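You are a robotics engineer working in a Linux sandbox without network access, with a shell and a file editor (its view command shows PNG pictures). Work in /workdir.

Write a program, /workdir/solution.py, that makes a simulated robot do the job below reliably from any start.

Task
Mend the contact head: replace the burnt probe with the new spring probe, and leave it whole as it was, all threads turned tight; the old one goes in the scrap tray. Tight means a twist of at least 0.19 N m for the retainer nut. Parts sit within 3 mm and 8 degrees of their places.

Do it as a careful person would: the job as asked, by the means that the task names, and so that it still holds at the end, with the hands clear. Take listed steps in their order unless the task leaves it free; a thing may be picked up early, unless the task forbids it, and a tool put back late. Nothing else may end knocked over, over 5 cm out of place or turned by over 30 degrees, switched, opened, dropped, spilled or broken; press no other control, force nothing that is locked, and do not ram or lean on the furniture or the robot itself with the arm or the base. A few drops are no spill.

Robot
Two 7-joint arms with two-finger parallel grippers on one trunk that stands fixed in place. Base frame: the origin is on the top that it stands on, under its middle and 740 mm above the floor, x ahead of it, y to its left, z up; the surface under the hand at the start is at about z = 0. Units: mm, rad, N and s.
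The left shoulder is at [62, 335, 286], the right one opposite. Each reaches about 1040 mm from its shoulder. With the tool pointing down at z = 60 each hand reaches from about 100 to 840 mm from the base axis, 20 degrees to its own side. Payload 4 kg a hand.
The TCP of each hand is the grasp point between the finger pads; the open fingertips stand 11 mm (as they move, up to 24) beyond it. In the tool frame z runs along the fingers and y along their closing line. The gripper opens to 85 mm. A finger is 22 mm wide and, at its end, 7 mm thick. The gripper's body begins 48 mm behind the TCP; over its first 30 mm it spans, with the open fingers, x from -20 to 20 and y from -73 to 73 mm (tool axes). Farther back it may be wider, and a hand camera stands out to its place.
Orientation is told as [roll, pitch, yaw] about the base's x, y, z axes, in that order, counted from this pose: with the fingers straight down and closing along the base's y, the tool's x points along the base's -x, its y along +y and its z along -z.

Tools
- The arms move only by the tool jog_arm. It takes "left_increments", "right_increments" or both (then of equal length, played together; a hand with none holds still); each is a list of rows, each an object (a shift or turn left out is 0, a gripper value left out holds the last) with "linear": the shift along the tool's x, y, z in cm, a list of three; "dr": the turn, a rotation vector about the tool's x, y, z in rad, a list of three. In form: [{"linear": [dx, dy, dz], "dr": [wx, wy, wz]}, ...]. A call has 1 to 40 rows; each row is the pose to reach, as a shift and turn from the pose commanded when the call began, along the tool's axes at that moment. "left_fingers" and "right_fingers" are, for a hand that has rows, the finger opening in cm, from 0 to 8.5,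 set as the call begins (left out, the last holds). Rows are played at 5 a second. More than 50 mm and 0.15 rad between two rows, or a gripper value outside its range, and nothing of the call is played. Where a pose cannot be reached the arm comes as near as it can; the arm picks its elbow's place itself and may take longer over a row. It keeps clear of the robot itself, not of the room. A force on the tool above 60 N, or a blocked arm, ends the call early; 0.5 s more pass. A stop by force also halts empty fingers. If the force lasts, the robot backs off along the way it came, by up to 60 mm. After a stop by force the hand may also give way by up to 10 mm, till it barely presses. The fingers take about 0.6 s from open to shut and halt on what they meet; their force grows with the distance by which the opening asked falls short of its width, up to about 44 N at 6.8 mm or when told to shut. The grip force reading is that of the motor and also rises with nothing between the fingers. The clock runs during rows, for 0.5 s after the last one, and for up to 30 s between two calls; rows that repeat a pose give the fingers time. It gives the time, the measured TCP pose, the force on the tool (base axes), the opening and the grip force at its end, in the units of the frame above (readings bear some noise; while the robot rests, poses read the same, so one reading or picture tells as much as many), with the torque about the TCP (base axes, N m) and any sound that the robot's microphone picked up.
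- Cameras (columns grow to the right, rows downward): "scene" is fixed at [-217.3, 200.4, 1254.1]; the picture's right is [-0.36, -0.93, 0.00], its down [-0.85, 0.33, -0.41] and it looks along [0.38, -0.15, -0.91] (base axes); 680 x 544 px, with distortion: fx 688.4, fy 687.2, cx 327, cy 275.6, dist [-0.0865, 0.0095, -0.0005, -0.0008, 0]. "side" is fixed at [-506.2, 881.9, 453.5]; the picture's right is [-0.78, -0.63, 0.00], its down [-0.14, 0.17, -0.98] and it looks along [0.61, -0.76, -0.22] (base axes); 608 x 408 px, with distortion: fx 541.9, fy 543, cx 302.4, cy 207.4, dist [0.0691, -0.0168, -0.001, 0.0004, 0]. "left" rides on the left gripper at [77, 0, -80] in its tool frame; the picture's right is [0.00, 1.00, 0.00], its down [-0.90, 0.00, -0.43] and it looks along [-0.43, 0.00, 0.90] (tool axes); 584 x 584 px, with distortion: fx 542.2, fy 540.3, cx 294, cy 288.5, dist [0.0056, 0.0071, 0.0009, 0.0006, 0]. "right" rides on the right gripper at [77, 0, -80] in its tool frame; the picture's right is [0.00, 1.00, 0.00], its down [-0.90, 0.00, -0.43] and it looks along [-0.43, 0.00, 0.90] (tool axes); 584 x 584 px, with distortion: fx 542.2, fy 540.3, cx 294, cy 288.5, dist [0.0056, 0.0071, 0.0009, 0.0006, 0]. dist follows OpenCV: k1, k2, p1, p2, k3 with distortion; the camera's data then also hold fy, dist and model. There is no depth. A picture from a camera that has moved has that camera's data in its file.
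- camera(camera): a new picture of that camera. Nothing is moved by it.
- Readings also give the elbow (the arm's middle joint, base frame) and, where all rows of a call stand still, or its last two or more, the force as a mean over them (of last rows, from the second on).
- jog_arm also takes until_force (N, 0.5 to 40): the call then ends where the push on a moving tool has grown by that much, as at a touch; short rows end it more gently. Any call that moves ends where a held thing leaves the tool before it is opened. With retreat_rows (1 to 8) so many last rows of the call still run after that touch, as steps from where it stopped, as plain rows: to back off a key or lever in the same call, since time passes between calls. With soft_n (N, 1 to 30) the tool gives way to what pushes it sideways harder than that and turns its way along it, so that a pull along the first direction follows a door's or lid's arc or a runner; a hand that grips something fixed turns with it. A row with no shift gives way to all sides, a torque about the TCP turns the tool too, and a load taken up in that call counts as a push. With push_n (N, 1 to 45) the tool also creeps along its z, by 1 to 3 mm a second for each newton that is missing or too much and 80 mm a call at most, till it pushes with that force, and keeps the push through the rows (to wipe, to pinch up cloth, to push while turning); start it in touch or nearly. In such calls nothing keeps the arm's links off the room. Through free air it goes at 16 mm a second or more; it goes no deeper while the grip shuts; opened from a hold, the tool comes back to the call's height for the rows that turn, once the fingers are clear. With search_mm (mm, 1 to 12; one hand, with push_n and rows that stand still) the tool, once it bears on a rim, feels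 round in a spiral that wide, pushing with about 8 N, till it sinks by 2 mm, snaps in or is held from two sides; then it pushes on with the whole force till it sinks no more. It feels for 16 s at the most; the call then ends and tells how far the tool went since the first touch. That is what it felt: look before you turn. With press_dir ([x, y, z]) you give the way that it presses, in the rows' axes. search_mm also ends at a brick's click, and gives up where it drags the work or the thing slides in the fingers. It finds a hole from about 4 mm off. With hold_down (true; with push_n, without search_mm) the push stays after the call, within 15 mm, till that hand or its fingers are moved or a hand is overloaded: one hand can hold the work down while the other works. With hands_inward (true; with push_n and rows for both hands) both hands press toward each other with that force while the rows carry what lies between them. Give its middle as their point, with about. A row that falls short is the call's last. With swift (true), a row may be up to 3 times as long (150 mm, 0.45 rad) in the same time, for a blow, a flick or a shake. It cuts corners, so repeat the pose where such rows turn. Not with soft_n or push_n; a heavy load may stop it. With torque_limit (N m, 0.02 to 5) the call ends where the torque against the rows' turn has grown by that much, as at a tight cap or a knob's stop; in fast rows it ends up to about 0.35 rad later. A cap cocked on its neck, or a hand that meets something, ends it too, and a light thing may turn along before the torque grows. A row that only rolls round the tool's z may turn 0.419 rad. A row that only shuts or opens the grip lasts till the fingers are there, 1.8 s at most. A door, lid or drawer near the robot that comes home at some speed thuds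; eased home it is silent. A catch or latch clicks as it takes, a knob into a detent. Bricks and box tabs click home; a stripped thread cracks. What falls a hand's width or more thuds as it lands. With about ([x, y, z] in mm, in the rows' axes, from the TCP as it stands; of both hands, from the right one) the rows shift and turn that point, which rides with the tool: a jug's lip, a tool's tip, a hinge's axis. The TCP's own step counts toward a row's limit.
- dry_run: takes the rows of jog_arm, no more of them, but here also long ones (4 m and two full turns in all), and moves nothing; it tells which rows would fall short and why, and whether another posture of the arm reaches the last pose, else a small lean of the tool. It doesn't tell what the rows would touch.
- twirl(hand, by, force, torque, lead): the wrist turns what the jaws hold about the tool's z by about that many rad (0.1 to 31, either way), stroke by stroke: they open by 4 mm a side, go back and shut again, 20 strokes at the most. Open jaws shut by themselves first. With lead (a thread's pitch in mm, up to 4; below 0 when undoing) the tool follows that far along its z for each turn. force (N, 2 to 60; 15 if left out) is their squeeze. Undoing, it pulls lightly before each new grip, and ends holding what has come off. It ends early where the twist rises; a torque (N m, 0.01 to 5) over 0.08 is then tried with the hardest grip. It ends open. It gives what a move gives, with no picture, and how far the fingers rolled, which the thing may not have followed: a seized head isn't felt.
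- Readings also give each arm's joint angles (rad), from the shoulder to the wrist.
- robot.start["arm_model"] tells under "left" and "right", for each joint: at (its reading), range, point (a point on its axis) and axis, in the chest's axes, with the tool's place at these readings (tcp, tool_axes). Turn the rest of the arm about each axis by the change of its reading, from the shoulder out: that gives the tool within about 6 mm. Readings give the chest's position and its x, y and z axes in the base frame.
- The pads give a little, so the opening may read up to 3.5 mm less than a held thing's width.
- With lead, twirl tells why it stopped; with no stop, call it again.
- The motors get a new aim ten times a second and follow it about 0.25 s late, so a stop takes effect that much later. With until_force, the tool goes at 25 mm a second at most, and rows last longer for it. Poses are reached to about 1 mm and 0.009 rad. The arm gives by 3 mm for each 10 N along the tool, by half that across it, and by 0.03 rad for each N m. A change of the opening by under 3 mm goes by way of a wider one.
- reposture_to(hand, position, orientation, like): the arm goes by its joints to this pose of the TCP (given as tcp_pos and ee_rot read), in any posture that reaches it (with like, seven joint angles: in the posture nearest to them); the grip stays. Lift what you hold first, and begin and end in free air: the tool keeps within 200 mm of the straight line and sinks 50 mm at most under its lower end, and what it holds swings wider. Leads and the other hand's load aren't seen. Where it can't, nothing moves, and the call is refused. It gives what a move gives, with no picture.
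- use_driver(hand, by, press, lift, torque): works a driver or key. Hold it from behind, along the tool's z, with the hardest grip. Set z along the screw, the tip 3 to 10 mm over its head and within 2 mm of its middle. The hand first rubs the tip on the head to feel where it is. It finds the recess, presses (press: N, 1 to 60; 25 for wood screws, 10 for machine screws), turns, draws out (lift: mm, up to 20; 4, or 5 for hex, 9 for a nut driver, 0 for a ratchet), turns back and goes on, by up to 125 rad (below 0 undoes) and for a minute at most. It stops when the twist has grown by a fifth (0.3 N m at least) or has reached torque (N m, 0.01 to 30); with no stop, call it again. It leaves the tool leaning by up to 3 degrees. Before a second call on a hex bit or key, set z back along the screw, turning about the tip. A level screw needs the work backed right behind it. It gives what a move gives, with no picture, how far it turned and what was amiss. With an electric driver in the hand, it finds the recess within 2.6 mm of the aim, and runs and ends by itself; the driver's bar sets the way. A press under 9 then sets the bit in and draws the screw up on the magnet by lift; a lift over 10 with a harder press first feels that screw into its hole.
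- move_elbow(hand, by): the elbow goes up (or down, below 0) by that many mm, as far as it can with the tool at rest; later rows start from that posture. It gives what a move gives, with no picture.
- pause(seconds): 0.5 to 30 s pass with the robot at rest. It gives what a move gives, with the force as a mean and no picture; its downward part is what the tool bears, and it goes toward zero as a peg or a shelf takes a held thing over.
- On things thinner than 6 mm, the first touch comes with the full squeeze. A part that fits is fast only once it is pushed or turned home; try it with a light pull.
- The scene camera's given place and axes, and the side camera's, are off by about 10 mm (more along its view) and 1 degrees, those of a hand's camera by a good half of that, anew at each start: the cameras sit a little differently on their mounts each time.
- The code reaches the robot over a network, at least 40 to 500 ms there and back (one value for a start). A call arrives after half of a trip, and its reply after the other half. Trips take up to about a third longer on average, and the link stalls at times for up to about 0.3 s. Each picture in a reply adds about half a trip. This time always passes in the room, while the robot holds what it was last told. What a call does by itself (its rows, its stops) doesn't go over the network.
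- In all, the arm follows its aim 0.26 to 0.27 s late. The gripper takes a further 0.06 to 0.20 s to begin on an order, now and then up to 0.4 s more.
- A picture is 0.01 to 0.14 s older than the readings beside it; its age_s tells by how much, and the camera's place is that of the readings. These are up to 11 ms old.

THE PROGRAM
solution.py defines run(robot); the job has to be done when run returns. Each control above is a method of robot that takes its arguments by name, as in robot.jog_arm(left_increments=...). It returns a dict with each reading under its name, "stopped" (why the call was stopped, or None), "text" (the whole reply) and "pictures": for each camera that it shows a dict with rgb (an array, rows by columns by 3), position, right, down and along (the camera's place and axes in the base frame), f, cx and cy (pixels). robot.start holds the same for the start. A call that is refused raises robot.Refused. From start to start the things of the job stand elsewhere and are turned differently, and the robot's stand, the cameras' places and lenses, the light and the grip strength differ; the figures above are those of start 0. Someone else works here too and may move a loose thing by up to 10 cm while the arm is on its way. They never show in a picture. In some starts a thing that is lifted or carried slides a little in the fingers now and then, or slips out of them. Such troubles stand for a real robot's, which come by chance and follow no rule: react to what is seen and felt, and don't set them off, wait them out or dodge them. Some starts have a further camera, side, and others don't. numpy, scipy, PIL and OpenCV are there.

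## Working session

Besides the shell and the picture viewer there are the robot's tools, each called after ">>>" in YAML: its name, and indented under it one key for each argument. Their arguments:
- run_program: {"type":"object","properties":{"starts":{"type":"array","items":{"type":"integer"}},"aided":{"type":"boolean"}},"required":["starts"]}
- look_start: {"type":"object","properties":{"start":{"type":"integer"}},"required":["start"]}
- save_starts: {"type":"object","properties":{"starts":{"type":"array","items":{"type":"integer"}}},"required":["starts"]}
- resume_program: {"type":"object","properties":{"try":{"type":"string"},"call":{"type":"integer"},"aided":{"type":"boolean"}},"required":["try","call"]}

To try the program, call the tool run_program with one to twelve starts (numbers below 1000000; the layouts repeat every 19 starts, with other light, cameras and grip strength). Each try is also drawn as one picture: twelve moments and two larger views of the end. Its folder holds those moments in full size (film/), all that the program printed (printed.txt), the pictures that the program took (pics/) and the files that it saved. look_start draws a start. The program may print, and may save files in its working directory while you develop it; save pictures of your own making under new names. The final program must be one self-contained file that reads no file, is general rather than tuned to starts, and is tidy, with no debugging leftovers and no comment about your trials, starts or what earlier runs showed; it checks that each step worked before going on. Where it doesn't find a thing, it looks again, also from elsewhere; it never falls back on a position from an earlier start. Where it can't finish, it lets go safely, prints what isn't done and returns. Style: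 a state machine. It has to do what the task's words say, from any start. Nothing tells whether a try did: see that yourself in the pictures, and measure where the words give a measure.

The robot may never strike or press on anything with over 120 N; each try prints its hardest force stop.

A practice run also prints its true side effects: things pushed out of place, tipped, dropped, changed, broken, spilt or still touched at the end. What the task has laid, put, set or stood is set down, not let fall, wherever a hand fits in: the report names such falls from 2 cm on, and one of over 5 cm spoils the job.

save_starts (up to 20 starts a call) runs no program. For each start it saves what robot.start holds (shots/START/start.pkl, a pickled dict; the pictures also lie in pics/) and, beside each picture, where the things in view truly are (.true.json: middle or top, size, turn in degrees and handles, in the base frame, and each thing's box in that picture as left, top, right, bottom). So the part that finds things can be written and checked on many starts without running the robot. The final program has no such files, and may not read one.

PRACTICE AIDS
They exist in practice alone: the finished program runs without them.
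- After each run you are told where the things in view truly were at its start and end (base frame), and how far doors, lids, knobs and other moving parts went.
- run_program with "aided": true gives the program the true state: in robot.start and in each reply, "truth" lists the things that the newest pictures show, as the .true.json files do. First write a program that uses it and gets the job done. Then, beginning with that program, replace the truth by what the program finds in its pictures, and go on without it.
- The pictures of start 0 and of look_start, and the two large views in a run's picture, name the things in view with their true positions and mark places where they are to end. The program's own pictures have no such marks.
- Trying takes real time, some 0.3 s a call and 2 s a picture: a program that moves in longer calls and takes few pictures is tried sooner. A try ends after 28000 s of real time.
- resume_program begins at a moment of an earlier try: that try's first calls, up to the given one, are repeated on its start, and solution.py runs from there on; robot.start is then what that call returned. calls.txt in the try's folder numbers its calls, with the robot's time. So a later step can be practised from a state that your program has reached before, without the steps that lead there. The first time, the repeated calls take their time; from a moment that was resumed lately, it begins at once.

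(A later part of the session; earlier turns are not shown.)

```bash
cd /workdir && cat src/i_keep.py; cat dev/t5.py
```

```text
# ---------------------------------------------------------------- retrieving parts that have fallen or moved

def landing(part, grips, span, wanted):
    """For each grip the first of a part's rests that leaves this gap under the hand: its rank, its pose and the gap."""
    rests = np.array([part.turned(rest, spin) for rest in part.rests for spin in (0, np.pi)])
    gap = np.array([bench_gap(rest @ inverse(grips), span) for rest in rests])
    first = np.minimum(gap, wanted).argmax(0)
    return first // 2, rests[first], np.take_along_axis(gap, first[None], 0)[0]


class Retriever(Handler):
    """Finds a part that is not where it should be and stands it up again, in several turns if need be."""

    def __init__(self, robot):
        super().__init__(robot)
        self.random = np.random.default_rng(0)

    def find(self, part):
        """Find out where and how a part lies, and whether it sits on the head."""
        seat = self.seat(part)
        self.on_head.discard(part)
        if part is GUARD and length(moved(self.where[part], part.middle)[:2] - seat[:2, 3]) < 90:
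            last = self.where.pop(part)
            try:
                tops = self.feel_guard_on_head()
            finally:
                self.where[part] = last
            if np.all(np.abs(tops - SEATS[part] - part.size[2] - 3) < 6):
                return self.mount(part, tops.mean())
        self.locate(part, {GUARD: [], NUT: [seat, seat @ frame(z=NUT_ON_STUD - SEATS[NUT])]}.get(part, [seat]))
        pose = self.where[part]
        offset = inverse(seat) @ pose
        if length(offset[:2, 3]) < 4 and abs(offset[2, 3]) < 12 and offset[2, 2] > 0.98:
            self.mount(part, self.feel_top(seat, [0, 0, 28]) if part is NUT else None)
        elif part is GUARD and abs(pose[2, 2]) > 0.98 and self.on_bench(part):
            pose = part.likeness(pose, np.eye(4))
            open_on_top = self.feel_top(pose, [0, 0, part.size[2]]) < part.size[2] - 6
            self.where[part] = part.turned(pose, roll=np.pi * open_on_top)

    def on_bench(self, part):
        return moved(self.where[part], part.corners)[:, 2].min() < 2.5

    def in_tray(self, part):
        middle = moved(inverse(self.where[TRAY]) @ self.where[part], part.middle)
        return bool(np.all(np.abs(middle) < [57, 42, 32]))

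    def stands_free(self, part):
        """Whether a part stands upright on the bench with room to grasp it; if so, its pose is set level."""
        pose = self.where[part]
        if pose[2, 2] < 0.99 or not self.on_bench(part):
            return False
        self.where[part] = frame(*moved(pose, part.middle)[:2], 0, yaw_of(pose))
        return len(self.grasps(part)) > 0

    def pinches_at(self, part, pose, heading, play):
        """Random pinches of a part at one heading, the best first: their costs, their stances and the opening."""
        count, level = 500, tool_poses([*moved(pose, part.middle), heading, 0])
        grip, axis = part.pinched(inverse(level) @ pose)
        squared, span = level @ grip, part.size[axis]
        holds, tip, opening = moved(squared, part.holds[axis]), finger_tip(span), min(WIDE_OPEN, span + play)
        stances = np.c_[self.random.choice(holds, count), np.full(count, heading), self.random.uniform(-0.9, 1.15, count)]
        pads = self.random.uniform([-9, 0, tip - 28], [9, 0, tip], (count, 3))
        stances[:, :3] -= np.einsum('nij,nj->ni', tool_poses(stances)[:, :3, :3], pads)
        stances[:, 2] += np.maximum(0, 1.8 - tip_height(tool_poses(stances), span))
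        tools = tool_poses(stances)

        x, _, z = np.moveaxis(carried(inverse(tools), holds), -1, 0)
        contact = np.clip(np.minimum.reduce([11 - np.abs(x), tip - z, z - tip + 36]), 0, 4).sum(1)
        x, _, z = np.moveaxis(carried(inverse(tools), moved(squared, part.filling)), -1, 0)
        in_palm = ((np.abs(x) < 20) & (z < tip - 40)).any(1)
        rank, _, gap = landing(part, inverse(tools) @ squared, span, 1.5)
        usable = (contact > 4) & ~in_palm & (gap >= 1.5) & (bench_gap(tools, span) > 1.5) & (self.arm.links(stances)[2] > 0)
        cost = 100 * rank + 30 / np.sqrt(1 + contact) + np.maximum(0, 5 - gap) + self.awkwardness(stances)

        best = [index for index in np.argsort(cost) if usable[index]][:120]
        stances, ways = stances[best], np.linspace(stances[best], raised(stances[best], HOVER), 5)
        room = np.minimum(self.room(ways, hand_balls(opening), [part]).min(0), self.room(stances, hand_balls(span), [part]))
        own = clearance(self.arm, ways, hand_balls(opening), part.solids(pose)).min(0)
        cost = cost[best] + 0.5 * np.maximum(0, 12 - room) + 0.3 * (FINGER_PLAY - play)
        best = [index for index in np.argsort(cost) if room[index] > 1.5 and own[index] > 0]
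        return cost[best], stances[best], opening

    def pinches(self, part, pose):
        """The best set of pinches for bringing a part at a pose nearer to standing upright."""
        if part.round and abs(pose[2, 2]) > 0.95:
            headings = np.arange(16) * np.pi / 8
        else:
            headings = [np.arctan2(pose[0, axis], -pose[1, axis]) + turn
                        for axis in (1, 2) if abs(pose[2, axis]) < 0.45 for turn in (0, np.pi)]
        sets = [self.pinches_at(part, pose, heading, play) for heading in headings for play in (FINGER_PLAY, 10)]
        return min([found for found in sets if len(found[0])], key=lambda found: found[0][0], default=([np.inf], [], 0))

    def put_aside(self):
        """Set the load down on free bench as near to upright as the grip allows, fit for the next turn if one is due."""
        part = self.load
        rank, rest, _ = landing(part, self.grip[None], self.span, 0.0)
        places = self.parking_places(rest[0])
        if rank[0]:
            places = np.array(sorted(places[:300:15], key=lambda pose: self.pinches(part, pose)[0][0]))
        if not len(places):
            raise Trouble(f'there is no bare place for the {part.name}')
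        self.set_down(self.bring_over(places, 50))

    def tumble(self, part):
        """Pinch a part as it lies and put it aside; gives whether there was a pinch for it."""
        _, stances, opening = self.pinches(part, self.where[part])
        if len(stances):
            self.shunned.append(moved(self.where[part], part.middle))
            self.reach_down(part, stances[self.travel_to_one(raised(stances, HOVER), opening)])
            self.close_on(part)
            self.draw_out()
            self.put_aside()
        return len(stances) > 0

    def nudge(self, part):
        """Push a part toward open bench with the shut fingers."""
        count, balls, filling = 1500, hand_balls(0), moved(self.where[part], part.filling)
        angles, headings = self.random.uniform(0, 2 * np.pi, (2, count))
        ways = np.c_[np.cos(angles), np.sin(angles), np.zeros((count, 3))]
        points = self.random.choice(filling, count) + self.random.uniform([-5, -5, -12], [5, 5, -4], (count, 3))
        touches = np.c_[points[:, :2], np.maximum(points[:, 2], 2) + finger_tip(0), headings, np.zeros(count)]
        starts, ends = touches - ways * self.random.uniform(15, 60, (count, 1)), touches + ways * 25
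        room = np.minimum(self.room(np.linspace(starts, raised(starts, HOVER), 5), balls).min(0) - 3,
                          self.room(np.linspace(starts, ends, 8), balls, [part]).min(0))
        solids = self.solids([part])
        freedom = sum(np.minimum(gaps(filling[::3] + ways[:, None, :3] * shift, solids).min(1), 30) for shift in (8, 20, 40))
        cost = 3 * self.awkwardness(starts) + 0.2 * length(ends - starts) - freedom
        best = [index for index in np.argsort(cost) if room[index] > 2]
        index = best[self.travel_to_one(raised(starts[best], HOVER), 0)]
        self.reach_down(part, starts[index])
        self.arm.line(ends[index], 4, until_force=8)
        self.arm.lift(HOVER, 10)

    def free_hand(self):
        """End up with an empty hand over everything."""
        arm = self.arm
        arm.settle()
        arm.aim = tool_poses(arm.stance)
        if self.load and self.holding():
            self.draw_out()
            self.put_aside()
        else:
            if self.load:
                self.where[self.load], self.load = self.load_pose(), None
            arm.fingers(min(WIDE_OPEN, arm.width + 8))
        arm.rise(220)

    def retrieve(self, part):
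        """Find a part and get it to where it can be taken, unless it is the burnt probe and lies in the tray."""
        stubborn = self.fumbles % 3 == 0 and self.fumbles > 0
        for _ in range(8):
            self.find(part)
            if part in self.on_head or part is OLD and self.in_tray(part) or self.stands_free(part) and not stubborn:
                return
            if stubborn or not self.tumble(part):
                self.nudge(part)
            stubborn = False
            self.arm.rise(220)
        raise Trouble(f'the {part.name} cannot be stood up', weight=4)


# the regrasp planner with a make-believe arm
exec(open('/workdir/dev/lib.py').read())
import time
np.set_printoptions(precision=2,suppress=True,linewidth=200)
class Rob:
    class Refused(Exception): pass
def job_for(run):
    n=int(run.split('start')[1])%19; r=Rob(); r.start=pickle.load(open('/workdir/shots/%d/start.pkl'%n,'rb'))
    j=Job(r); xs=list(runpics(run).values()); x=[x for x in xs if x['state']=='remove_guard'][0]
    j.where={SHAPES[k]:p for k,p in x['where'].items() if k not in('guard',)}; j.place_head(j.where[HEAD]); j.arm.mount=x['mount']
    j.overviews=[view_of(y,x['mount']) for y in xs if y['state'] in('survey','calibrate_camera')]
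    j.idle.joints=np.array([j.idle.azimuth(j.idle.home)*j.idle.axes[0,2],0,0,.4,0,1.9,0]); j.idle.pose=j.idle.chain(j.idle.joints)[0]
    a=j.arm
    def goto(p): a.pose=np.array(p); a.aim=a.pose.copy(); a.stance=stance_of(a.pose); a.joints=a.posture(a.stance)
    def play(poses,opening=None,**st):
        goto(poses[-1])
        if opening is not None: a.opening=a.width=opening
        if opening==0 and j.test: a.width=j.test.size[j.test.pinched(inverse(a.pose)@j.where[j.test])[1]]
        return ''
    a.play=play; a.settle=lambda:None; a.reposture=lambda p,q:goto(p) or True; a.keep_elbow_up=lambda:None
    a.feel_for=lambda h,b:goto(tool_poses(np.r_[a.stance[:2],h,a.stance[3:]])) or True
    goto(tool_poses(np.r_[a.home[:3],a.azimuth(a.home),0])); return j
rng=np.random.default_rng(int(sys.argv[2]))
for run in sys.argv[1].split(','):
  for part,k in ((NEW,1),(NUT,1),(NUT,2),(NUT,3),(GUARD,1),(GUARD,2),(GUARD,3)):
    j=job_for(run); j.test=part; j.on_head.discard(part); j.where.pop(part,None)
    while True:
        pose=frame(*j.where[HEAD][:2,3]+rng.uniform(-200,200,2),0,rng.uniform(0,6.3))@part.rests[k]
        if gaps(moved(pose,part.filling),j.solids()).min()>0: break
    j.where[part]=part.likeness(pose,pose); print(run[-2:],part.name,k,pose[:2,3],'gap %.0f'%gaps(moved(pose,part.filling),j.solids()).min())
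    for step in range(5):
        if j.stands_free(part): break
        t=time.time(); c,s,o=j.pinches(part,j.where[part])
        try:
            j.test=part
            if not j.tumble(part): j.test=None; j.nudge(part); print('   nudge to',j.arm.stance); break
        except Trouble as e: print('   TROUBLE',e); break
        print('   cost %.1f n %d'%(c[0],len(s)),s[0],o,'->',j.arm.stance,'up',j.where[part][2,:3],'%.0fs'%(time.time()-t),flush=True)
        j.where[part]=part.likeness(j.where[part],j.where[part])
```

```bash
cd /workdir && cat src/g_place.py src/j_job.py
```

```text
# ---------------------------------------------------------------- the workplace

GOOD_SCORE = {HEAD: 0.6, LEAFLET: 0.6, TRAY: 0.6, BLOCK: 0.7, NEW: 0.5}
WORTH_A_LOOK = {GUARD: 0.3, NUT: 0.25, RETAINER: 0.3, OLD: 0.03, NEW: 0.03}
GOOD_MATCH = {GUARD: 0.3, NUT: 0.35, RETAINER: 0.5, OLD: 0.12, NEW: 0.2}


class Workplace:
    """What is known of the bench, and the moves and looks that build on it."""

    def __init__(self, robot):
        self.robot = robot
        self.arm, self.idle = Arm(robot, 'right'), Arm(robot, 'left')
        self.where = {}          # the pose of each thing that is not in the hand
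        self.overviews = []      # views that show which parts of the bench are bare
        self.load = None         # the part in the hand,
        self.grip = None         # its pose in the tool frame
        self.span = None         # and its width between the pads

    # Moving about

    def robot_solids(self):
        return TRUNK + arm_solids(self.arm, True) + arm_solids(self.idle, False)

    def wall(self):
        """The wall behind the leaflet, as a list of solids."""
        if LEAFLET not in self.where:
            return []
        behind = moved(inverse(self.where[HEAD]) @ self.where[LEAFLET], [0, 220, 0])[1]
        return [(self.where[HEAD] @ frame(y=behind + 500 * np.sign(behind)), np.array([2000, 500, 2000]), 0.0)]

    def solids(self, skip=()):
        return self.robot_solids() + self.wall() + [
            solid for shape, pose in self.where.items() if shape not in skip for solid in shape.solids(pose)]

    def balls(self, opening=None):
        if self.load:
            return np.r_[hand_balls(self.span), load_balls(self.load, self.grip)]
        return hand_balls(self.arm.opening if opening is None else opening)

    def room(self, stances, balls, skip=()):
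        """The least gap at each stance; far below zero where it is out of reach."""
        slack = self.arm.links(stances)[2]
        return np.where(slack > 0, clearance(self.arm, stances, balls, self.solids(skip)), 1000 * slack - 500)

    def awkwardness(self, stances):
        """How far each stance is from a relaxed wrist and from the hand's present heading."""
        twist = wrap(stances[..., 3] - self.arm.azimuth(stances))
        return (np.abs(twist) + 0.5 * np.abs(twist + self.arm.roll_sense * self.arm.joints[6])
                + 4 * np.maximum(0, 0.3 - self.arm.links(stances)[2]))

    def travel(self, goal, opening=None):
        """Go to a stance by a way that clears everything; gives whether there was one."""
        arm, balls, solids = self.arm, self.balls(opening), self.solids() + [BENCH]
        for margin in (14, 4):
            if self.room(goal, balls) <= margin:
                continue
            for ways in arm.routes(goal):
                ways = ways[arm.can_follow(ways)]
                clear = ways[clearance(arm, ways, balls, solids).min(1) > margin]
                if len(clear):
                    way = clear[0]
                    arm.follow([[stance_of(arm.aim), way[0]], way[:CROSSING], way[CROSSING:]],
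                               25 if self.load else 40, opening=opening)
                    arm.keep_elbow_up()
                    return True
            height = OVER_ALL + max(0.0, (balls[:, 2] + balls[:, 3]).max() - 35)
            over = raised(goal, max(0.0, height - goal[2]))
            if self.room(np.linspace(over, goal, 12), balls).min() > margin:
                arm.rise(height)
                if not arm.reposture(tool_poses(over), arm.posture(over)):
                    return False
                arm.line(goal, opening=opening)
                return True
        return False

    def travel_to_one(self, stances, opening=None):
        """Go to the first of these stances that can be got to; gives its index."""
        for index, stance in enumerate(stances[:6]):
            if self.travel(stance, opening):
                return index
        raise Trouble('there is no clear way for the hand')

    # Looking

    def viewpoints(self, target, distance, headings, tilt):
        """Stances from which the camera has the target in the middle of its picture."""
        stances = np.array([[0, 0, 0, heading, tilt] for heading in headings], float)
        cameras = tool_poses(stances) @ self.arm.mount
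        stances[:, :3] = target - cameras[:, :3, 2] * distance - cameras[:, :3, 3]
        return stances

    def look_from(self, stances):
        """A view from the first of these stances that has room; None if none has."""
        opening = None if self.load else WIDE_OPEN
        for stance in stances[self.room(stances, self.balls(opening)) > 15][:3]:
            if self.travel(stance, opening):
                return self.arm.look()
        return None

    def overview(self, target):
        """A view of a place on the bench from high over it."""
        headings = self.arm.azimuth(target) + np.array([0, 0.5, -0.5, 1, -1, 1.5, -1.5, 2, -2])
        stances = np.concatenate([self.viewpoints(np.r_[target[:2], 0], 440, headings, tilt)
                                  for tilt in (0.44, 0.2, 0.0, 0.7)])
        view = self.look_from(stances[stances[:, 2] > OVER_ALL - 20])
        self.overviews += [view] if view else []
        return view

    def look_round(self, target, distance):
        """Views of a place from four sides."""
        views = []
        for side in (-1.95, -0.65, 0.65, 1.95):
            headings = self.arm.azimuth(target) + side + np.array([0, 0.35, -0.35])
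            views.append(self.look_from(np.concatenate([self.viewpoints(target, distance + more, headings, tilt)
                                                        for tilt, more in ((-0.15, 0), (0.1, 0), (0.44, 40))])))
        return [view for view in views if view]

    def sweep(self, start):
        """Overviews of the whole bench, the nearest to a point first, each with the place that it looks at."""
        places = np.r_[[start * [1, 1, 0]], lattice(range(-20, 901, 230), range(-750, 501, 250), [0])]
        places = places[gaps(places, self.wall()) > 0]
        for place in places[np.argsort(length(places - start))]:
            view = self.overview(place)
            if view:
                yield view, place

    def others(self, shape):
        return [piece for other, pose in self.where.items() if other is not shape for piece in other.at(pose)]

    def spot(self, shape, views, centre, radius):
        """Note where a shape stands upright on the bench in these views; gives whether it does."""
        hiding = self.others(shape)
        yaws = [0.0] if shape.round else np.arange(0, np.pi, 0.1)
        pose, score = search(views, plain_marks(shape), centre, radius, 2.5 if shape.round else 5, yaws, hiding)
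        if score < GOOD_SCORE[shape]:
            return False
        pose, share = refine(shape, pose, views, hiding)
        if share > 0.35:
            self.where[shape] = pose
        return share > 0.35

    def find_tray(self):
        start = self.where.get(TRAY, self.where[HEAD])[:3, 3]
        if not any(self.spot(TRAY, [view], place, 280) for view, place in self.sweep(start)):
            raise Trouble('the scrap tray is not to be seen', weight=8)

    def sighting(self, part, views, centre, radius, ruled_out=()):
        """What these views say about a part within a radius of a place."""
        alike = [moved(pose, lattice(*np.transpose([-half - rounding, half + rounding])))
                 for pose, half, rounding in self.robot_solids()]
        alike += [moved(self.where[shape], piece) for shape, pieces in LOOKALIKES[part].items()
                  if shape in self.where for piece in pieces]
        return Sighting(part, views, centre, radius, [*alike, *ruled_out], self.others(part))

    def confirm(self, part):
        """Check from where the hand is that an upright part stands where it should, and correct its pose."""
        view, pose = self.arm.look(), self.where[part]
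        if part is GUARD:
            sighting = self.sighting(part, [view], pose[:3, 3], 130)
            fit = sighting.improve(pose[None], 6)[0]
            there = sighting.match(fit) > 0.1 and length(fit[:2, 3] - pose[:2, 3]) < 10
        else:
            eye = view.camera[:2, 3]
            hiding = [piece for piece in self.others(part) if part is NUT or piece[:, 2].max() > 30
                      and length(piece[:, :2].mean(0) - eye) < length(pose[:2, 3] - eye)]
            fit, share = refine(part, pose, [view], hiding)
            there = share > 0.5
            self.where[part] = fit if there else pose
        if not there:
            raise Trouble(f'the {part.name} is not where it should be')

    def hints(self, part, last, ruled_out):
        """Places at which a part that was last known at a point may be, each with a radius and the views of it."""
        head, radius = self.where[HEAD][:3, 3], part.size.max() / 2 + 55
        for index, (view, place) in enumerate(self.sweep(last)):
            for _ in range(2):
                sighting = self.sighting(part, [view], place, 330, ruled_out)
                pose = max(sighting.at_rest(), key=lambda found: found[1])[0]
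                if sighting.match(pose) < WORTH_A_LOOK[part]:
                    break
                middle = moved(pose, part.middle)
                yield middle, radius, [view] + self.look_round(middle, 330 if radius > 100 else 250)
                ruled_out.append(drum(radius - 50, 0, part.size[2], *middle[:2]))
            if index == 0 and length(last[:2] - head[:2]) < 180:
                yield head, 130, [view] + self.look_round(head + [0, 0, 50], 300)

    def locate(self, part, seats):
        """Find a part wherever and however it lies; it may also be at one of the seats."""
        last, ruled_out = self.where.pop(part), []
        try:
            for centre, radius, views in self.hints(part, moved(last, part.middle), ruled_out):
                sighting = self.sighting(part, views, centre, radius)
                pose = sighting.best_pose(seats, self.solids())
                if sighting.match(pose) > GOOD_MATCH[part]:
                    last = part.likeness(pose, last)
                    return
            raise Trouble(f'the {part.name} is not to be seen', weight=8)
        finally:
            self.where[part] = last

    def bare(self, points):
        """Whether some overview shows bare bench at each of these points."""
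        return np.max([sample(cv2.blur(view.colour('bench'), (5, 5)) * view.open_to_view(), view.project(points))
                       for view in self.overviews], axis=0) > 0.6

    def line_of_sight(self, stances, target, skip):
        """How far other things keep from the hand camera's line through a target down to the bench."""
        eyes = (tool_poses(stances) @ self.arm.mount)[..., :3, 3]
        ground = eyes + (target - eyes) * (eyes[..., 2] / (eyes[..., 2] - np.asarray(target)[..., 2]))[..., None]
        return gaps(np.linspace(eyes, ground, 16), self.solids(skip)).min(0)


# ---------------------------------------------------------------- the job

TIGHT = 0.19     # N m
PATIENCE = 20    # the weight of troubles after which the job is given up

# The states in their order, each with the part that it handles.
STEPS = {'find_head': None, 'ready_arms': None, 'survey': None, 'calibrate_camera': None, 'find_tray_and_spare': None,
         'remove_guard': GUARD, 'remove_nut': NUT, 'remove_retainer': RETAINER, 'find_burnt_probe': None,
         'scrap_burnt_probe': OLD, 'fit_new_probe': NEW, 'fit_retainer': RETAINER, 'fit_nut': NUT,
         'tighten_nut': NUT, 'fit_guard': GUARD, 'withdraw': None}


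class Job(Retriever):
    """The state machine. Each state does one step, checks it and names the next state.

    A trouble in any state leads to recover, and from there back to that state.
    """

    def __init__(self, robot):
        super().__init__(robot)
        self.interrupted = None

    def run(self):
        state, patience = self.find_head, PATIENCE
        while state:
            try:
                state = state()
            except (Trouble, self.robot.Refused) as trouble:
                print(f'Trouble: {trouble}.')
                self.interrupted = self.interrupted if state == self.recover else state
                self.fumbles += 1
                patience -= getattr(trouble, 'weight', 1)
                state = self.recover if patience > 0 else self.give_up

    def recover(self):
        self.free_hand()
        part = STEPS[self.interrupted.__name__]
        if part:
            self.retrieve(part)
        return self.interrupted

    def give_up(self):
        def leave_it_below():
            if self.load:
                self.arm.feel_down(0, 4, 3)
                self.let_go()
            self.arm.rise()

        for way_out in (self.free_hand, leave_it_below):
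            try:
                way_out()
            except (Trouble, self.robot.Refused) as trouble:
                print(f'Trouble: {trouble}.')
        names = list(STEPS)
        print('Not done:', ', '.join(names[names.index(self.interrupted.__name__):]).replace('_', ' '))

    # Getting to know the bench

    def first_views(self):
        """Batches of views for finding the head: those at hand, one past the raised arms, then of the whole bench."""
        arms = {arm.side: arm for arm in (self.arm, self.idle)}
        if not self.interrupted:
            yield [View(picture, arms.get(name)) for name, picture in self.robot.start['pictures'].items() if name != 'side']
        for arm in arms.values():
            arm.park()
        yield [View(self.robot.camera(camera='scene')['pictures']['scene'])]
        self.arm.ready()
        for view, _ in self.sweep(self.arm.home[:3]):
            yield [view]

    def find_head(self):
        self.where = {}
        for views in self.first_views():
            pose, score = max((search([view], head_marks(), (400, 0), 640, 5, np.arange(0, np.pi, 0.1)) for view in views),
                              key=lambda found: found[1])
            if score > GOOD_SCORE[HEAD]:
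                self.place_head(pose)
                return self.ready_arms
        raise Trouble('the contact head is not to be seen', weight=10)

    def place_head(self, pose):
        """Note the pose of the whole head with all that sits on it."""
        self.where[HEAD] = pose
        for probe, socket in zip(SEATED, SOCKETS):
            self.where[probe] = pose @ frame(socket, 0, SEATS[OLD])
        self.on_head = set(SEATED)
        for part in (RETAINER, NUT, GUARD):
            self.mount(part)

    def find_leaflet(self):
        views = self.overviews
        pose, score = search(views, leaflet_marks(), self.where[HEAD][:2, 3], 420, 10, np.arange(0, 2 * np.pi, 0.07))
        if score > GOOD_SCORE[LEAFLET]:
            self.where[LEAFLET] = refine(LEAFLET, pose, views, (), (30, 30, 0.1), (24, 10, 4))[0]

    def ready_arms(self):
        self.idle.park()
        self.arm.ready()
        return self.survey

    def survey(self):
        rough = self.where[HEAD]
        self.overviews = []
        for along in (0, -220, 220):
            self.overview(moved(rough, [along, 0, 0]))
        if not self.overviews:
            raise Trouble('the hand cannot get over the contact head', weight=5)
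        head, score = search(self.overviews, head_marks(), rough[:2, 3], 100, 3, np.arange(0, np.pi, 0.04))
        if score < GOOD_SCORE[HEAD]:
            if self.interrupted:
                raise Trouble('the contact head is not where it seemed to be', weight=5)
            self.interrupted = self.survey
            return self.find_head
        self.place_head(head)
        self.find_leaflet()
        return self.calibrate_camera

    def calibrate_camera(self):
        head, views = self.where[HEAD], []
        azimuth = self.arm.azimuth(head[:3, 3])
        twists = sorted(wrap(yaw_of(head) + (np.arange(8) + 0.4 * self.fumbles) * np.pi / 4 - azimuth))
        for index, twist in enumerate(twists):
            kinds = [(0.44, 290, 10), (0.0, 215, 30)][::1 if index % 2 else -1] + [(0.2, 290, 10), (-0.3, 240, 30)]
            views.append(self.look_from(np.concatenate([
                self.viewpoints(moved(head, [0, 0, z]), distance, [azimuth + twist], tilt) for tilt, distance, z in kinds])))
        views = [view for view in views if view]
        head, share = calibrate(self.arm, head, self.overviews + views)
        if len(views) < 3 or share < 0.7:
            raise Trouble('the head does not look as it should', weight=3)
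        self.place_head(head)
        self.overviews += views
        self.find_leaflet()
        return self.find_tray_and_spare

    def find_tray_and_spare(self):
        centre = self.where[HEAD][:2, 3]
        if not self.spot(TRAY, self.overviews, centre, 420):
            self.find_tray()
        self.spot(BLOCK, self.overviews, centre, 420)
        if not self.spot(NEW, self.overviews, centre, 420):
            self.where[NEW] = self.where[HEAD]
            self.locate(NEW, [])
        return self.remove_guard

    # Opening the head

    def remove(self, part):
        if part in self.on_head:
            self.take(part)
            self.put_aside()
            self.confirm(part)

    def remove_guard(self):
        self.remove(GUARD)
        return self.remove_nut

    def remove_nut(self):
        self.remove(NUT)
        return self.remove_retainer

    def remove_retainer(self):
        self.remove(RETAINER)
        return self.find_burnt_probe

    def brass_at_sockets(self):
        """How much brass shows at each socket of the open head, from one side after another."""
        head = self.where[HEAD]
        headings = yaw_of(head) + np.pi / 2 + np.array([0, np.pi, 0.5, np.pi + 0.5, -0.5, np.pi - 0.5])
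        stances = self.viewpoints(moved(head, [0, 0, 60]), 190, headings, 0.0)
        for stance in stances[np.argsort(self.awkwardness(stances) + [0, 0, 1, 1, 1, 1])]:
            view = self.look_from(stance[None])
            if view:
                brass, shown = view.colour('brass'), view.open_to_view()
                masks = [view.cover([moved(head, drum(5, 48, 62, x))]) * shown for x in SOCKETS]
                yield np.array([(brass * mask).sum() / max(mask.sum(), 1) for mask in masks])

    def find_burnt_probe(self):
        for brass in self.brass_at_sockets():
            if brass.min() < 0.4 * np.sort(brass)[1]:
                self.socket, burnt = SOCKETS[brass.argmin()], SEATED[brass.argmin()]
                self.on_head.remove(burnt)
                del self.where[burnt]
                self.mount(OLD)
                return self.scrap_burnt_probe
        raise Trouble('no probe stands out as burnt', weight=8)

    def tray_places(self, grip):
        """Poses in the tray that the burnt probe can be stood at in this grip, the best first."""
        tray = self.where[TRAY]
        poses = np.array([tray @ frame(x, y, TRAY.FLOOR, turn) for x in (0, -15, 15, -30, 30) for y in (0, -12, 12)
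                          for turn in np.arange(24) * np.pi / 12])
        stances = stance_of(poses @ inverse(grip))
        room = self.room(np.linspace(stances, raised(stances, HOVER), 3), hand_balls(OLD.opening)).min(0)
        cost = length(poses[:, :2, 3] - tray[:2, 3]) / 10 + self.awkwardness(stances) + 0.5 * np.maximum(0, 14 - room)
        return poses[[index for index in np.argsort(cost) if room[index] > 6]]

    def tilt_for_tray(self):
        """The least tilt of the hand with which it can both take the burnt probe and stand it in the tray."""
        for tilt in (0.0, 0.2, -0.2, 0.35, -0.35, 0.5, -0.5):
            for stance in self.grasps(OLD, tilt)[:1]:
                if len(self.tray_places(inverse(tool_poses(stance)) @ self.where[OLD])) >= 12:
                    return tilt
        raise Trouble('the scrap tray is out of reach', weight=4)

    def scrap_burnt_probe(self):
        if self.in_tray(OLD):
            return self.fit_new_probe
        self.find_tray()
        self.take(OLD, self.tilt_for_tray())
        for _ in range(3):
            tray = self.where[TRAY][:2, 3]
            place = self.bring_over(self.tray_places(self.grip), 50)
            if not self.spot(TRAY, [self.arm.look()], tray, 60):
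                self.find_tray()
            if length(self.where[TRAY][:2, 3] - tray) < 8:
                self.set_down(place)
                self.confirm(OLD)
                return self.scrap_burnt_probe
        raise Trouble('the scrap tray does not stay in its place')

    # Closing the head

    def fit(self, part):
        """Take a part, put it into its seat and leave it there."""
        self.take(part)
        self.put_on_head((0, np.pi), SEATS[part])
        self.let_go()
        self.mount(part)

    def fit_new_probe(self):
        self.fit(NEW)
        index = SOCKETS.index(self.socket)
        if not any(brass[index] > 0.6 * np.median(brass) for brass in self.brass_at_sockets()):
            raise Trouble('the new probe is not in its socket')
        return self.fit_retainer

    def fit_retainer(self):
        self.fit(RETAINER)
        seat = self.where[RETAINER]
        pose, share = refine(RETAINER, seat, [self.arm.look()])
        if share < 0.5 or length(pose[:2, 3] - seat[:2, 3]) > 3:
            raise Trouble('the retainer is not in its seat')
        return self.fit_nut

    def fit_nut(self):
        self.take(NUT)
        self.put_on_head(np.arange(12) * np.pi / 6, NUT_ON_STUD)
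        return self.tighten_nut

    def nut_resists(self):
        """Whether the nut between the fingers stands a twist that is well over tight."""
        arm = self.arm
        arm.fingers(0)
        stopped = arm.play([arm.aim @ frame(yaw=0.01 * row) for row in range(1, 31)], torque_limit=1.3 * TIGHT)
        twist = abs(arm.moment[2])
        arm.fingers(NUT.width + 10)
        return 'torque' in stopped or twist > 1.1 * TIGHT

    def tighten_nut(self):
        if self.load is not NUT:
            return self.fit_nut
        self.load = None
        self.mount(NUT)
        if not any('stopped' in self.arm.twirl(by=31, force=15, lead=PITCH, torque=1.6 * TIGHT) and self.nut_resists()
                   for _ in range(6)):
            raise Trouble('the nut does not get tight')
        self.arm.lift(HOVER, 15)
        if abs(self.feel_top(self.seat(NUT), [0, 0, NUT.size[2]]) - SEATS[NUT] - NUT.size[2]) > 1.8:
            raise Trouble('the nut is not down on the retainer')
        return self.fit_guard

    def fit_guard(self):
        self.fit(GUARD)
        if np.abs(self.feel_guard_on_head() - SEATS[GUARD] - GUARD.size[2]).max() > 1.8:
            raise Trouble('the guard is not down in its seat')
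        return self.withdraw

    def withdraw(self):
        self.arm.rise()


def run(robot):
    Job(robot).run()
```

```bash
cd /workdir && cat src/c_view.py src/d_fit.py src/d_sight.py
```

```text
# ---------------------------------------------------------------- pictures

MAT_BLUENESS = 0.16   # half the log ratio of the bench mat's blue to its red in white light


def ramp(values, zero, one):
    return np.clip((values - zero) / (one - zero), 0, 1)


def camera_pose(picture):
    pose = np.eye(4)
    pose[:3, :3] = Rotation.from_matrix(np.transpose([picture[key] for key in ('right', 'down', 'along')])).as_matrix()
    pose[:3, 3] = picture['position']
    return pose


def sample(image, pixels):
    """The image's values at these (column, row) places; zero outside it."""
    flat = np.nan_to_num(pixels.reshape(-1, 2), nan=-9).astype(np.float32)
    padded = np.pad(flat, ((0, -len(flat) % 512), (0, 0))).reshape(-1, 512, 2)
    return cv2.remap(image, padded, None, cv2.INTER_LINEAR).ravel()[:len(flat)].reshape(pixels.shape[:-1])


def finger_pieces(opening):
    """The parts of the gripper that its own camera sees, in the tool frame."""
    side, tip = opening / 2, finger_tip(opening)
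    right = [prism([(x, y) for x in (-11.5, 11.5) for y in (side, side + 8)], tip - 40, tip + 1),
             np.r_[prism([(x, side + y) for x in (-12, 12) for y in (8, 13)], tip - 40, tip - 8),
                   prism([(x, side + y) for x in (-14, 14) for y in (3, 22)], tip - 50, tip - 32)],
             np.r_[prism([(x, side + y) for x in (-20, 20) for y in (3, 26)], tip - 60, tip - 38),
                   prism([(x, y) for x in (-20, 20) for y in (20, 78)], -70, tip - 70)]]
    return right + [piece * [1, -1, 1] for piece in right]


class View:
    """A picture with its camera, and its colours as measured against the blue bench mat."""

    def __init__(self, picture, arm=None):
        self.arm = arm
        self.given = camera_pose(picture)
        self.tool, self.opening = (arm.pose.copy(), arm.width) if arm else (None, None)
        self.focal = np.array([picture['f'], picture.get('fy', picture['f'])])
        self.centre = np.array([picture['cx'], picture['cy']])
        self.distortion = picture.get('dist', [0] * 5)
        rgb = cv2.GaussianBlur(picture['rgb'].astype(np.float32), (0, 0), 0.7)
        logs = np.log(rgb + 6)
        warm = (logs[..., 0] - logs[..., 2]) / 2
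        mat = warm <= max(min(-0.085, np.percentile(warm, 10) + 0.05), np.percentile(warm, 1))
        grey = np.exp(np.median(logs[mat], axis=0) + [MAT_BLUENESS, 0, -MAT_BLUENESS])
        logs = np.log(rgb + 6 * grey / grey.mean())
        red, green, blue = np.moveaxis(logs - np.median(logs[mat], axis=0), -1, 0)
        self.warm, self.verdant, self.light = np.float16([(red - blue) / 2, green - (red + blue) / 2, (red + green + blue) / 3])

    @property
    def camera(self):
        return self.tool @ self.arm.mount if self.arm else self.given

    def colour(self, name):
        """How well each pixel matches a colour, from 0 to 1."""
        warm, verdant, light = (image.astype(np.float32) for image in (self.warm, self.verdant, self.light))
        neutral = ramp(np.abs(verdant), 0.09, 0.05) * ramp(warm, 0.4, 0.3)
        return {'bench': lambda: ramp(np.hypot(warm, verdant), 0.1, 0.04),
                'thing': lambda: ramp(warm, 0.01, 0.17),
                'haze': lambda: ramp(cv2.GaussianBlur(warm - 0.8 * verdant, (0, 0), 1.2), 0.008, 0.032),
                'grey': lambda: ramp(warm, 0.02, 0.14) * neutral * ramp(light, -1.1, -0.8),
                'paper': lambda: ramp(warm, 0.03, 0.18) * neutral * ramp(light, -0.6, -0.3),
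                'green': lambda: ramp(verdant, 0.02, 0.14) * ramp(warm, 0.5, 0.38),
                'brass': lambda: ramp(verdant - 0.14 * warm, 0.0, 0.08) * ramp(warm, 0.26, 0.4),
                'brown': lambda: ramp(warm, 0.17, 0.25) * ramp(verdant, 0.06, 0.01) * ramp(warm + 0.3 * light, 0.44, 0.34) * ramp(light, -0.3, -0.6),
                'orange': lambda: ramp(warm, 0.15, 0.55) * ramp(verdant, 0.12, 0.05),
                'dark': lambda: ramp(light, 0.2, -1.2)}[name]()

    def pixels(self, points):
        """Where points given in the camera's frame appear; nan far outside the picture."""
        flat = points[..., :2] / np.maximum(points[..., 2:], 1)
        x, y, square = flat[..., 0], flat[..., 1], (flat ** 2).sum(-1)
        k1, k2, p1, p2, k3 = self.distortion
        near = np.minimum(square, 0.8)
        gain = 1 + near * (k1 + near * (k2 + near * k3))
        shift = np.stack([2 * p1 * x * y + p2 * (square + 2 * x * x), p1 * (square + 2 * y * y) + 2 * p2 * x * y], -1)
        return (flat * gain[..., None] + shift * (square < 0.8)[..., None]) * self.focal + self.centre

    def project(self, points):
        return self.pixels(moved(inverse(self.camera), points))

    def cover(self, pieces, margin=0):
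        """A mask of what convex pieces, given in the base frame, cover in the picture."""
        mask = np.zeros(self.warm.shape, np.uint8)
        for piece in pieces:
            points = moved(inverse(self.camera), piece)
            ahead = points[:, 2] > 20
            cuts = [a + (b - a) * (a[2] - 20) / (a[2] - b[2]) for a in points[ahead] for b in points[~ahead]]
            if ahead.any():
                corners = np.round(self.pixels(np.array([*points[ahead], *cuts]))).astype(np.int32)
                cv2.fillConvexPoly(mask, cv2.convexHull(corners), 1)
        return cv2.dilate(mask, np.ones((2 * margin + 1, 2 * margin + 1), np.uint8))

    def open_to_view(self, hiding=(), margin=3):
        """1 where neither the camera's own fingers nor the hiding pieces show."""
        fingers = [moved(self.tool, piece) for piece in finger_pieces(self.opening)] if self.arm else []
        return (1 - self.cover([*fingers, *hiding], margin)).astype(np.float32)

    def over_mat(self):
        """1 within the outline of all that shows of the bench mat."""
        mask = np.zeros(self.warm.shape, np.float32)
        mat = cv2.erode(np.uint8(self.colour('bench') * self.open_to_view() > 0.5), np.ones((9, 9)))
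        return cv2.fillConvexPoly(mask, cv2.convexHull(cv2.findNonZero(mat)), 1) if mat.any() else mask


# ---------------------------------------------------------------- finding things in pictures

def inner_points(pieces):
    """Points well inside convex pieces."""
    points = []
    for piece in pieces:
        middle = piece.mean(0)
        corners = piece[::max(1, len(piece) // 12)]
        points += [middle + (corners - middle) * share for share in (0.35, 0.75)]
    return np.concatenate(points)


def outer_points(pieces, margin):
    """Points on the bench that ring the footprint of convex pieces."""
    footprint = np.concatenate(pieces)[:, :2]
    angles = np.linspace(0, 2 * np.pi, 16, endpoint=False)
    grown = (footprint[:, None] + margin * np.c_[np.cos(angles), np.sin(angles)]).reshape(-1, 2)
    ring = cv2.convexHull(grown.astype(np.float32))[:, 0]
    ring = np.r_[ring, ring[:1]]
    way = np.r_[0, np.cumsum(length(np.diff(ring, axis=0)))]
    marks = np.linspace(0, way[-1], 24, endpoint=False)
    return np.c_[np.interp(marks, way, ring[:, 0]), np.interp(marks, way, ring[:, 1]), np.zeros(24)]


def search(views, marks, centre, radius, step, yaws, hiding=()):
    """Slide and turn a pattern over the bench; gives its best pose and score.

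    Each mark is (points, colour, weight). A mark adds its weight times the mean
    match at those of its points that are seen, less where few of them are.
    """
    border = int(max(length(points[:, :2]).max() for points, _, _ in marks) / step) + 2
    count = 2 * int(radius / step) + 1
    ticks = (np.arange(count + 2 * border) - border - count // 2) * step
    grid = np.stack(np.meshgrid(centre[0] + ticks, centre[1] + ticks, indexing='ij'), -1)
    masks = [view.open_to_view(hiding) for view in views]
    colours = {name: [view.colour(name) * mask for view, mask in zip(views, masks)]
               for name in {colour for _, colour, _ in marks}}
    layers = {}

    def layer(colour, height):
        if (colour, height) not in layers:
            points = np.concatenate([grid, np.full(grid.shape[:2] + (1,), height)], -1)
            places = [view.project(points) for view in views]
            seen = sum(sample(mask, place) for mask, place in zip(masks, places))
            match = sum(sample(image, place) for image, place in zip(colours[colour], places))
            layers[colour, height] = np.stack([match / np.maximum(seen, 1), np.minimum(seen, 1)])
        return layers[colour, height]

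    best = -np.inf, None
    for yaw in yaws:
        score = 0
        for points, colour, weight in marks:
            cells = np.round(moved(frame(yaw=yaw), points) / step).astype(int)
            match, seen = sum(layer(colour, k * step)[:, border + i:, border + j:][:, :count, :count]
                              for i, j, k in cells) / len(cells)
            score = score + weight * match / np.maximum(seen, 0.6)
        i, j = np.unravel_index(score.argmax(), score.shape)
        if score[i, j] > best[0]:
            best = score[i, j], frame(*grid[border + i, border + j], yaw=yaw)
    return best[1], best[0]


def outline(view, pieces, to_camera):
    """Points on the outline of convex pieces: in their own frame, in the picture, and the outward normals."""
    flats = [view.pixels(moved(to_camera, piece)).astype(np.float32) for piece in pieces]
    orders = [cv2.convexHull(flat, returnPoints=False)[:, 0] for flat in flats]
    points, normals = [], []
    for index, (piece, flat, order) in enumerate(zip(pieces, flats, orders)):
        following = np.roll(order, -1)
        edges = flat[following] - flat[order]
        way = np.r_[0, np.cumsum(length(edges))]
        count = int(np.clip(way[-1] / 4, 16, 160))
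        marks = (np.arange(count) + 0.5) * way[-1] / count
        edge = np.searchsorted(way, marks) - 1
        share = ((marks - way[edge]) / length(edges)[edge])[:, None]
        normal = edges[edge, ::-1] * [1, -1] / length(edges)[edge, None]
        places = flat[order[edge]] + share * edges[edge]
        others = [flats[k][orders[k]] for k in range(len(pieces)) if k != index]
        bare = [all(cv2.pointPolygonTest(hull, tuple(map(float, place)), True) < -1 for hull in others)
                for place in places]
        points.append((piece[order[edge]] * (1 - share) + piece[following[edge]] * share)[bare])
        normals.append(normal[bare])
    points = np.concatenate(points)
    return points, view.pixels(moved(to_camera, points)), np.concatenate(normals)


def edges(image, mask, places, normals, reach):
    """How far out along its normal each place has a falling edge, whether it has one, whether it is in view."""
    offsets = np.arange(-reach - 2.5, reach + 2.6, 0.5)
    profiles = sample(image, places[:, None] + offsets[:, None] * normals[:, None])
    sums = np.cumsum(np.pad(profiles, ((0, 0), (1, 0))), axis=1)
    fall = (sums[:, 5:-6] - sums[:, :-11] - sums[:, 11:] + sums[:, 6:-5]) / 5
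    offsets = offsets[5:-5]
    peak = np.clip((fall * (1 - 0.4 * np.abs(offsets) / reach)).argmax(1), 1, len(offsets) - 2)
    before, top, after = (fall[np.arange(len(fall)), peak + k] for k in (-1, 0, 1))
    offset = offsets[peak] + 0.5 * np.clip((after - before) / np.maximum(2 * (2 * top - before - after), 1e-6), -1, 1)
    shown = [sample(mask, places + normals * shift[:, None]) > 0.99 for shift in (0 * offset, offset - 3, offset + 3)]
    return offset, (top > 0.15) & np.all(shown, axis=0), shown[0]


def align(targets, to_camera, spread, reaches):
    """Fit outlines to colour edges; gives the parameters and the share of the outline that fits.

    Each target is (view, pieces, colour, mask). to_camera(parameters, view) is the
    pose of the pieces in the camera's frame. The parameters start at zero and are
    expected within their spread. Each colour may bleed over its edge by a pixel or so.
    """
    views = list({id(target[0]): target[0] for target in targets}.values())
    colours = sorted({target[2] for target in targets})
    images = {key: view.colour(key[1]) for key, view in {(id(t[0]), t[2]): t[0] for t in targets}.items()}
    count, spread = len(spread), np.r_[spread, np.full(len(colours), 0.3)]
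    parameters, share = np.zeros(len(spread)), 0.0
    for reach in reaches:
        matches, expected = [], 0
        for view, pieces, colour, mask in targets:
            points, places, normals = outline(view, pieces, to_camera(parameters[:count], view))
            offset, found, shown = edges(images[id(view), colour], mask, places, normals, reach)
            matches.append((view, count + colours.index(colour), points[found],
                            (places + normals * offset[:, None])[found], normals[found]))
            expected += shown.sum()
        if sum(len(match[2]) for match in matches) < 12:
            return parameters[:count], 0.0

        def misfit(values):
            poses = {id(view): to_camera(values[:count], view) for view in views}
            return np.concatenate([((view.pixels(moved(poses[id(view)], points)) - places) * normals).sum(1)
                                   + values[bleed] for view, bleed, points, places, normals in matches]
                                  + [values / spread])

        solution = least_squares(misfit, parameters, x_scale=spread, loss='soft_l1', f_scale=max(0.5, reach / 8),
                                 max_nfev=15)
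        parameters = solution.x
        share = (np.abs(solution.fun[:-len(spread)]) < 2).sum() / max(expected, 1)
    return parameters[:count], share


def refine(shape, pose, views, hiding=(), spread=(10, 10, 0.2), reaches=(12, 6, 3)):
    """Shift and turn a shape that rests on a level surface till it fits the pictures."""
    def placed(values):
        return frame(*pose[:2, 3] + values[:2], yaw=values[2]) @ frame(*-pose[:2, 3]) @ pose

    targets = [(view, shape.face(pose), shape.colour, view.open_to_view(hiding)) for view in views]
    values, share = align(targets, lambda values, view: inverse(view.camera) @ placed(values), spread, reaches)
    return placed(values), share


def head_marks():
    top = [(x, y, 72) for x in (-58, -40, -20, 20, 40, 58) for y in (-6, 6)]
    rim = [(x, y, 10) for x in (-98, -60, -25, 25, 60, 98) for y in (-30, 30)] + [(-98, 0, 10), (98, 0, 10)]
    ring = outer_points(HEAD.pieces[:1], 16)
    return [(np.array(top, float), 'green', 0.45), (np.array(rim, float), 'thing', 0.2),
            (ring, 'bench', 0.35), (ring, 'paper', -0.35)]


def leaflet_marks():
    face = moved(LEAFLET.sheet, [(x, 0, z) for x in np.linspace(-195, 195, 7) for z in (14, 70, 160, 270)])
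    foot = moved(LEAFLET.sheet, [(x, 0, 14) for x in np.linspace(-198, 198, 15)])
    ahead = np.array([(x, -14, 0) for x in np.linspace(-198, 198, 15)] + [(x, 10, 0) for x in (-226, 226)] * 2, float)
    return [(face, 'thing', 0.3), (face, 'bench', -0.6), (foot, 'paper', 0.4), (foot, 'bench', -0.4),
            (ahead, 'bench', 0.3), (ahead, 'paper', -0.4)]


def plain_marks(shape):
    return [(inner_points(shape.face(np.eye(4))), shape.colour, 1.0), (outer_points(shape.pieces, 9), shape.colour, -1.0)]


def calibrate(arm, head, views):
    """Fit the hand camera's mount and the head's place to views of the head from several sides.

    The head's whole outline gives a first fit, its bolts and its plate's edge the fine one.
    """
    mount, retainer = arm.mount, moved(frame(z=SEATS[RETAINER]), RETAINER.pieces[0])
    spread = [10, 10, 15, 0.02, 0.02, 0.02, 10, 10, 0.03]

    def poses(values):
        return mount @ frame(*values[:6]), head @ frame(values[6], values[7], yaw=values[8])

    def to_camera(values, view):
        new_mount, new_head = poses(values)
        return inverse(view.tool @ new_mount) @ new_head

    targets = [(view, HEAD.pieces[:2] + [retainer], 'thing', view.open_to_view(margin=12)) for view in views]
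    mount, head = poses(align(targets, to_camera, spread, (40, 30, 20, 10, 5))[0])
    arm.mount, targets = mount, []
    for view in views:
        mask = view.open_to_view([moved(head, piece) for piece in HEAD.pieces[1:] + [retainer]], 4)
        targets += [(view, HEAD.pieces[:1], 'thing', mask)] + [(view, [bolt], 'dark', mask) for bolt in BOLTS]
    values, share = align(targets, to_camera, spread, (5, 3, 2))
    arm.mount, head = poses(values)
    return head, share


class Sighting:
    """What some views say about a part that may lie anyhow within a radius of a place.

    Each pixel votes for or against belonging to it, and a pose scores the votes
    within its outlines. Pixels off the mat or of things that look like the part
    say nothing, and those of things that may hide it say little against it.
    """

    def __init__(self, part, views, centre, radius, alike, hiding):
        self.part, self.views, self.centre, self.radius = part, views, np.array(centre[:2]), radius
        around = drum(radius, 0, 150, *self.centre)
        self.cameras = [inverse(view.camera) for view in views]
        self.random = np.random.default_rng(0)
        self.votes = []
        for view in views:
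            votes = (2 * view.colour(part.colour) - 1) * view.open_to_view(alike) * view.over_mat()
            if part is GUARD:
                clear = cv2.erode(np.float32(np.hypot(view.warm, view.verdant) < 0.12), np.ones((5, 5)))
                votes = np.maximum(votes, -0.5) * clear
            votes = np.where(view.cover(hiding, 2), np.maximum(votes, -0.3), votes)
            _, blobs, stats, _ = cv2.connectedComponentsWithStats(np.uint8(votes > 0))
            largest = 4 * np.prod(np.sort(part.size)[1:]) * (view.focal[0] / view.camera[2, 3]) ** 2
            mute = (blobs > 0) & ((stats[blobs, cv2.CC_STAT_AREA] > largest) | (view.cover([around]) == 0))
            self.votes.append(np.where(mute, 0, votes))

    def tally(self, poses, images=None):
        """For each pose the sum of the votes within its outlines, and their area, both in square mm."""
        faces = [self.part.face(pose) for pose in poses]
        points = np.concatenate([moved(pose, piece) for pose, face in zip(poses, faces) for piece in face])
        sums = np.zeros((len(poses), 2))
        for view, camera, votes in zip(self.views, self.cameras, images or self.votes):
            pixels = np.clip(np.round(view.pixels(moved(camera, points))), -300, 900).astype(np.int32)
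            scales = (moved(camera, np.array(poses)[:, :3] @ np.r_[self.part.middle, 1])[:, 2] / view.focal[0]) ** 2
            for index, face in enumerate(faces):
                count = sum(map(len, face))
                flat, pixels = pixels[:count], pixels[count:]
                x, y, wide, high = cv2.boundingRect(flat)
                window = votes[max(y, 0):max(y + high, 0), max(x, 0):max(x + wide, 0)]
                if window.size:
                    mask, flat = np.zeros(window.shape, np.uint8), flat - np.int32([max(x, 0), max(y, 0)])
                    for piece in face:
                        cv2.fillConvexPoly(mask, cv2.convexHull(flat[:len(piece)]), 1)
                        flat = flat[len(piece):]
                    area = cv2.countNonZero(mask) * scales[index]
                    sums[index] += cv2.mean(window, mask)[0] * area, area
        return sums.T

    def match(self, pose):
        """From -1 to 1, how well the pixels that have a say bear out a pose."""
        votes, area = self.tally([pose])[:, 0]
        cast = self.tally([pose], [np.abs(image) for image in self.votes])[0, 0]
        return votes / max(cast, 0.5 * area, 50.0 * len(self.views))

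    def guesses(self, poses):
        """These poses, turned at random and shifted level to where a view has the part's colour."""
        poses = np.array([frame(yaw=yaw) for yaw in self.random.uniform(0, 2 * np.pi, len(poses))]) @ poses
        for view, votes, batch in zip(self.views, self.votes, np.array_split(poses, len(self.views))):
            weights = np.maximum(cv2.blur(votes, (7, 7)) - 0.2, 1e-9).astype(float).ravel()
            picks = self.random.choice(weights.size, len(batch), p=weights / weights.sum())
            flat = (np.c_[np.unravel_index(picks, votes.shape)[::-1]] - view.centre) / view.focal
            eye, rays = view.camera[:3, 3], np.c_[flat, np.ones(len(batch))] @ view.camera[:3, :3].T
            middles = batch[:, :3] @ np.r_[self.part.middle, 1]
            spots = eye + rays * ((middles[:, 2] - eye[2]) / np.minimum(rays[:, 2], -0.3))[:, None]
            batch[:, :2, 3] += spots[:, :2] - middles[:, :2]
        return poses

    def improve(self, poses, reach, solids=(), level=True):
        """The best pose that steps of up to this reach lead to from these poses, and its score.

        A level step only slides the part and turns it about the vertical. It may not sink into the solids.
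        """
        part = self.part

        def scored(poses):
            ribs = carried(poses, part.ribs)
            sunk = np.maximum(0, -1.5 - np.minimum(gaps(ribs, solids), ribs[..., 2]).min(1))
            astray = np.maximum(0, length(ribs[..., :2].mean(1) - self.centre) - self.radius)
            votes, area = self.tally(poses)
            return votes - 0.03 * (sunk + astray) * area - astray

        arms = np.array([length(np.delete(part.size, axis)) / 2.5 for axis in range(3)])
        scores = scored(poses)
        for limit in np.geomspace(reach, 0.8, 12 if level else 36):
            keep = np.argsort(-scores)[:6]
            parents = poses[self.random.choice(keep, 48)]
            steps = self.random.normal(size=(48, 6)) * limit * self.random.uniform(0.15, 1, (48, 1))
            turns = np.einsum('nij,nj->ni', parents[:, :3, :3], steps[:, 3:] / arms)
            if level:
                steps[:, 2], turns = 0, turns * [0, 0, 1]
            children = parents.copy()
            children[:, :3, :3] = Rotation.from_rotvec(turns).as_matrix() @ parents[:, :3, :3]
            children[:, :3, 3] += steps[:, :3] + (parents - children)[:, :3, :3] @ part.middle
            poses, scores = np.r_[poses[keep], children], np.r_[scores[keep], scored(children)]
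        return poses[scores.argmax()], scores.max()

    def both_ways(self, poses, solids=(), level=True):
        """Improve poses, and for a round part also its best pose turned end for end."""
        reach = self.part.size.max() / 6
        pose, score = self.improve(poses, reach, solids, level)
        if not self.part.round or abs(pose[2, 2]) > 0.95:
            return pose, score
        middle = moved(pose, self.part.middle)
        twin = frame(*middle, np.pi) @ frame(*-middle) @ pose
        return max((pose, score), self.improve(twin[None], reach, solids, level), key=lambda found: found[1])

    def at_rest(self, solids=()):
        """The best pose and score for each way in which the part can rest on the bench."""
        return [self.both_ways(self.guesses(np.array([rest] * 300)), solids) for rest in self.part.rests]

    def best_pose(self, seats, solids):
        """The pose that fits best: at rest on the bench, at one of the seats, or askew against a solid."""
        part = self.part
        found = self.at_rest(solids) + [self.improve(seat[None], 1) for seat in seats]
        pose, score = max(found, key=lambda item: item[1])
        score += 0.05 * abs(score)
        leaning = np.array([frame(pitch=pitch, roll=roll) @ frame(*-part.middle)
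                            for pitch, roll in self.random.uniform(-np.pi / 2, np.pi / 2, (500, 2)) * [1, 1 + part.round]])
        leaning[:, 2, 3] -= carried(leaning, part.corners)[..., 2].min(1)
        perched = leaning + self.random.uniform(0, 80, (500, 1, 1)) * (frame(z=1) - np.eye(4))
        for starts in (self.guesses(leaning), self.guesses(perched), *(item[0][None] for item in found[-3:])):
            askew, better = self.both_ways(starts, solids, level=False)
            if better > score and gaps(moved(askew, part.filling), solids).min() < 5:
                pose, score = askew, better
        return pose
```

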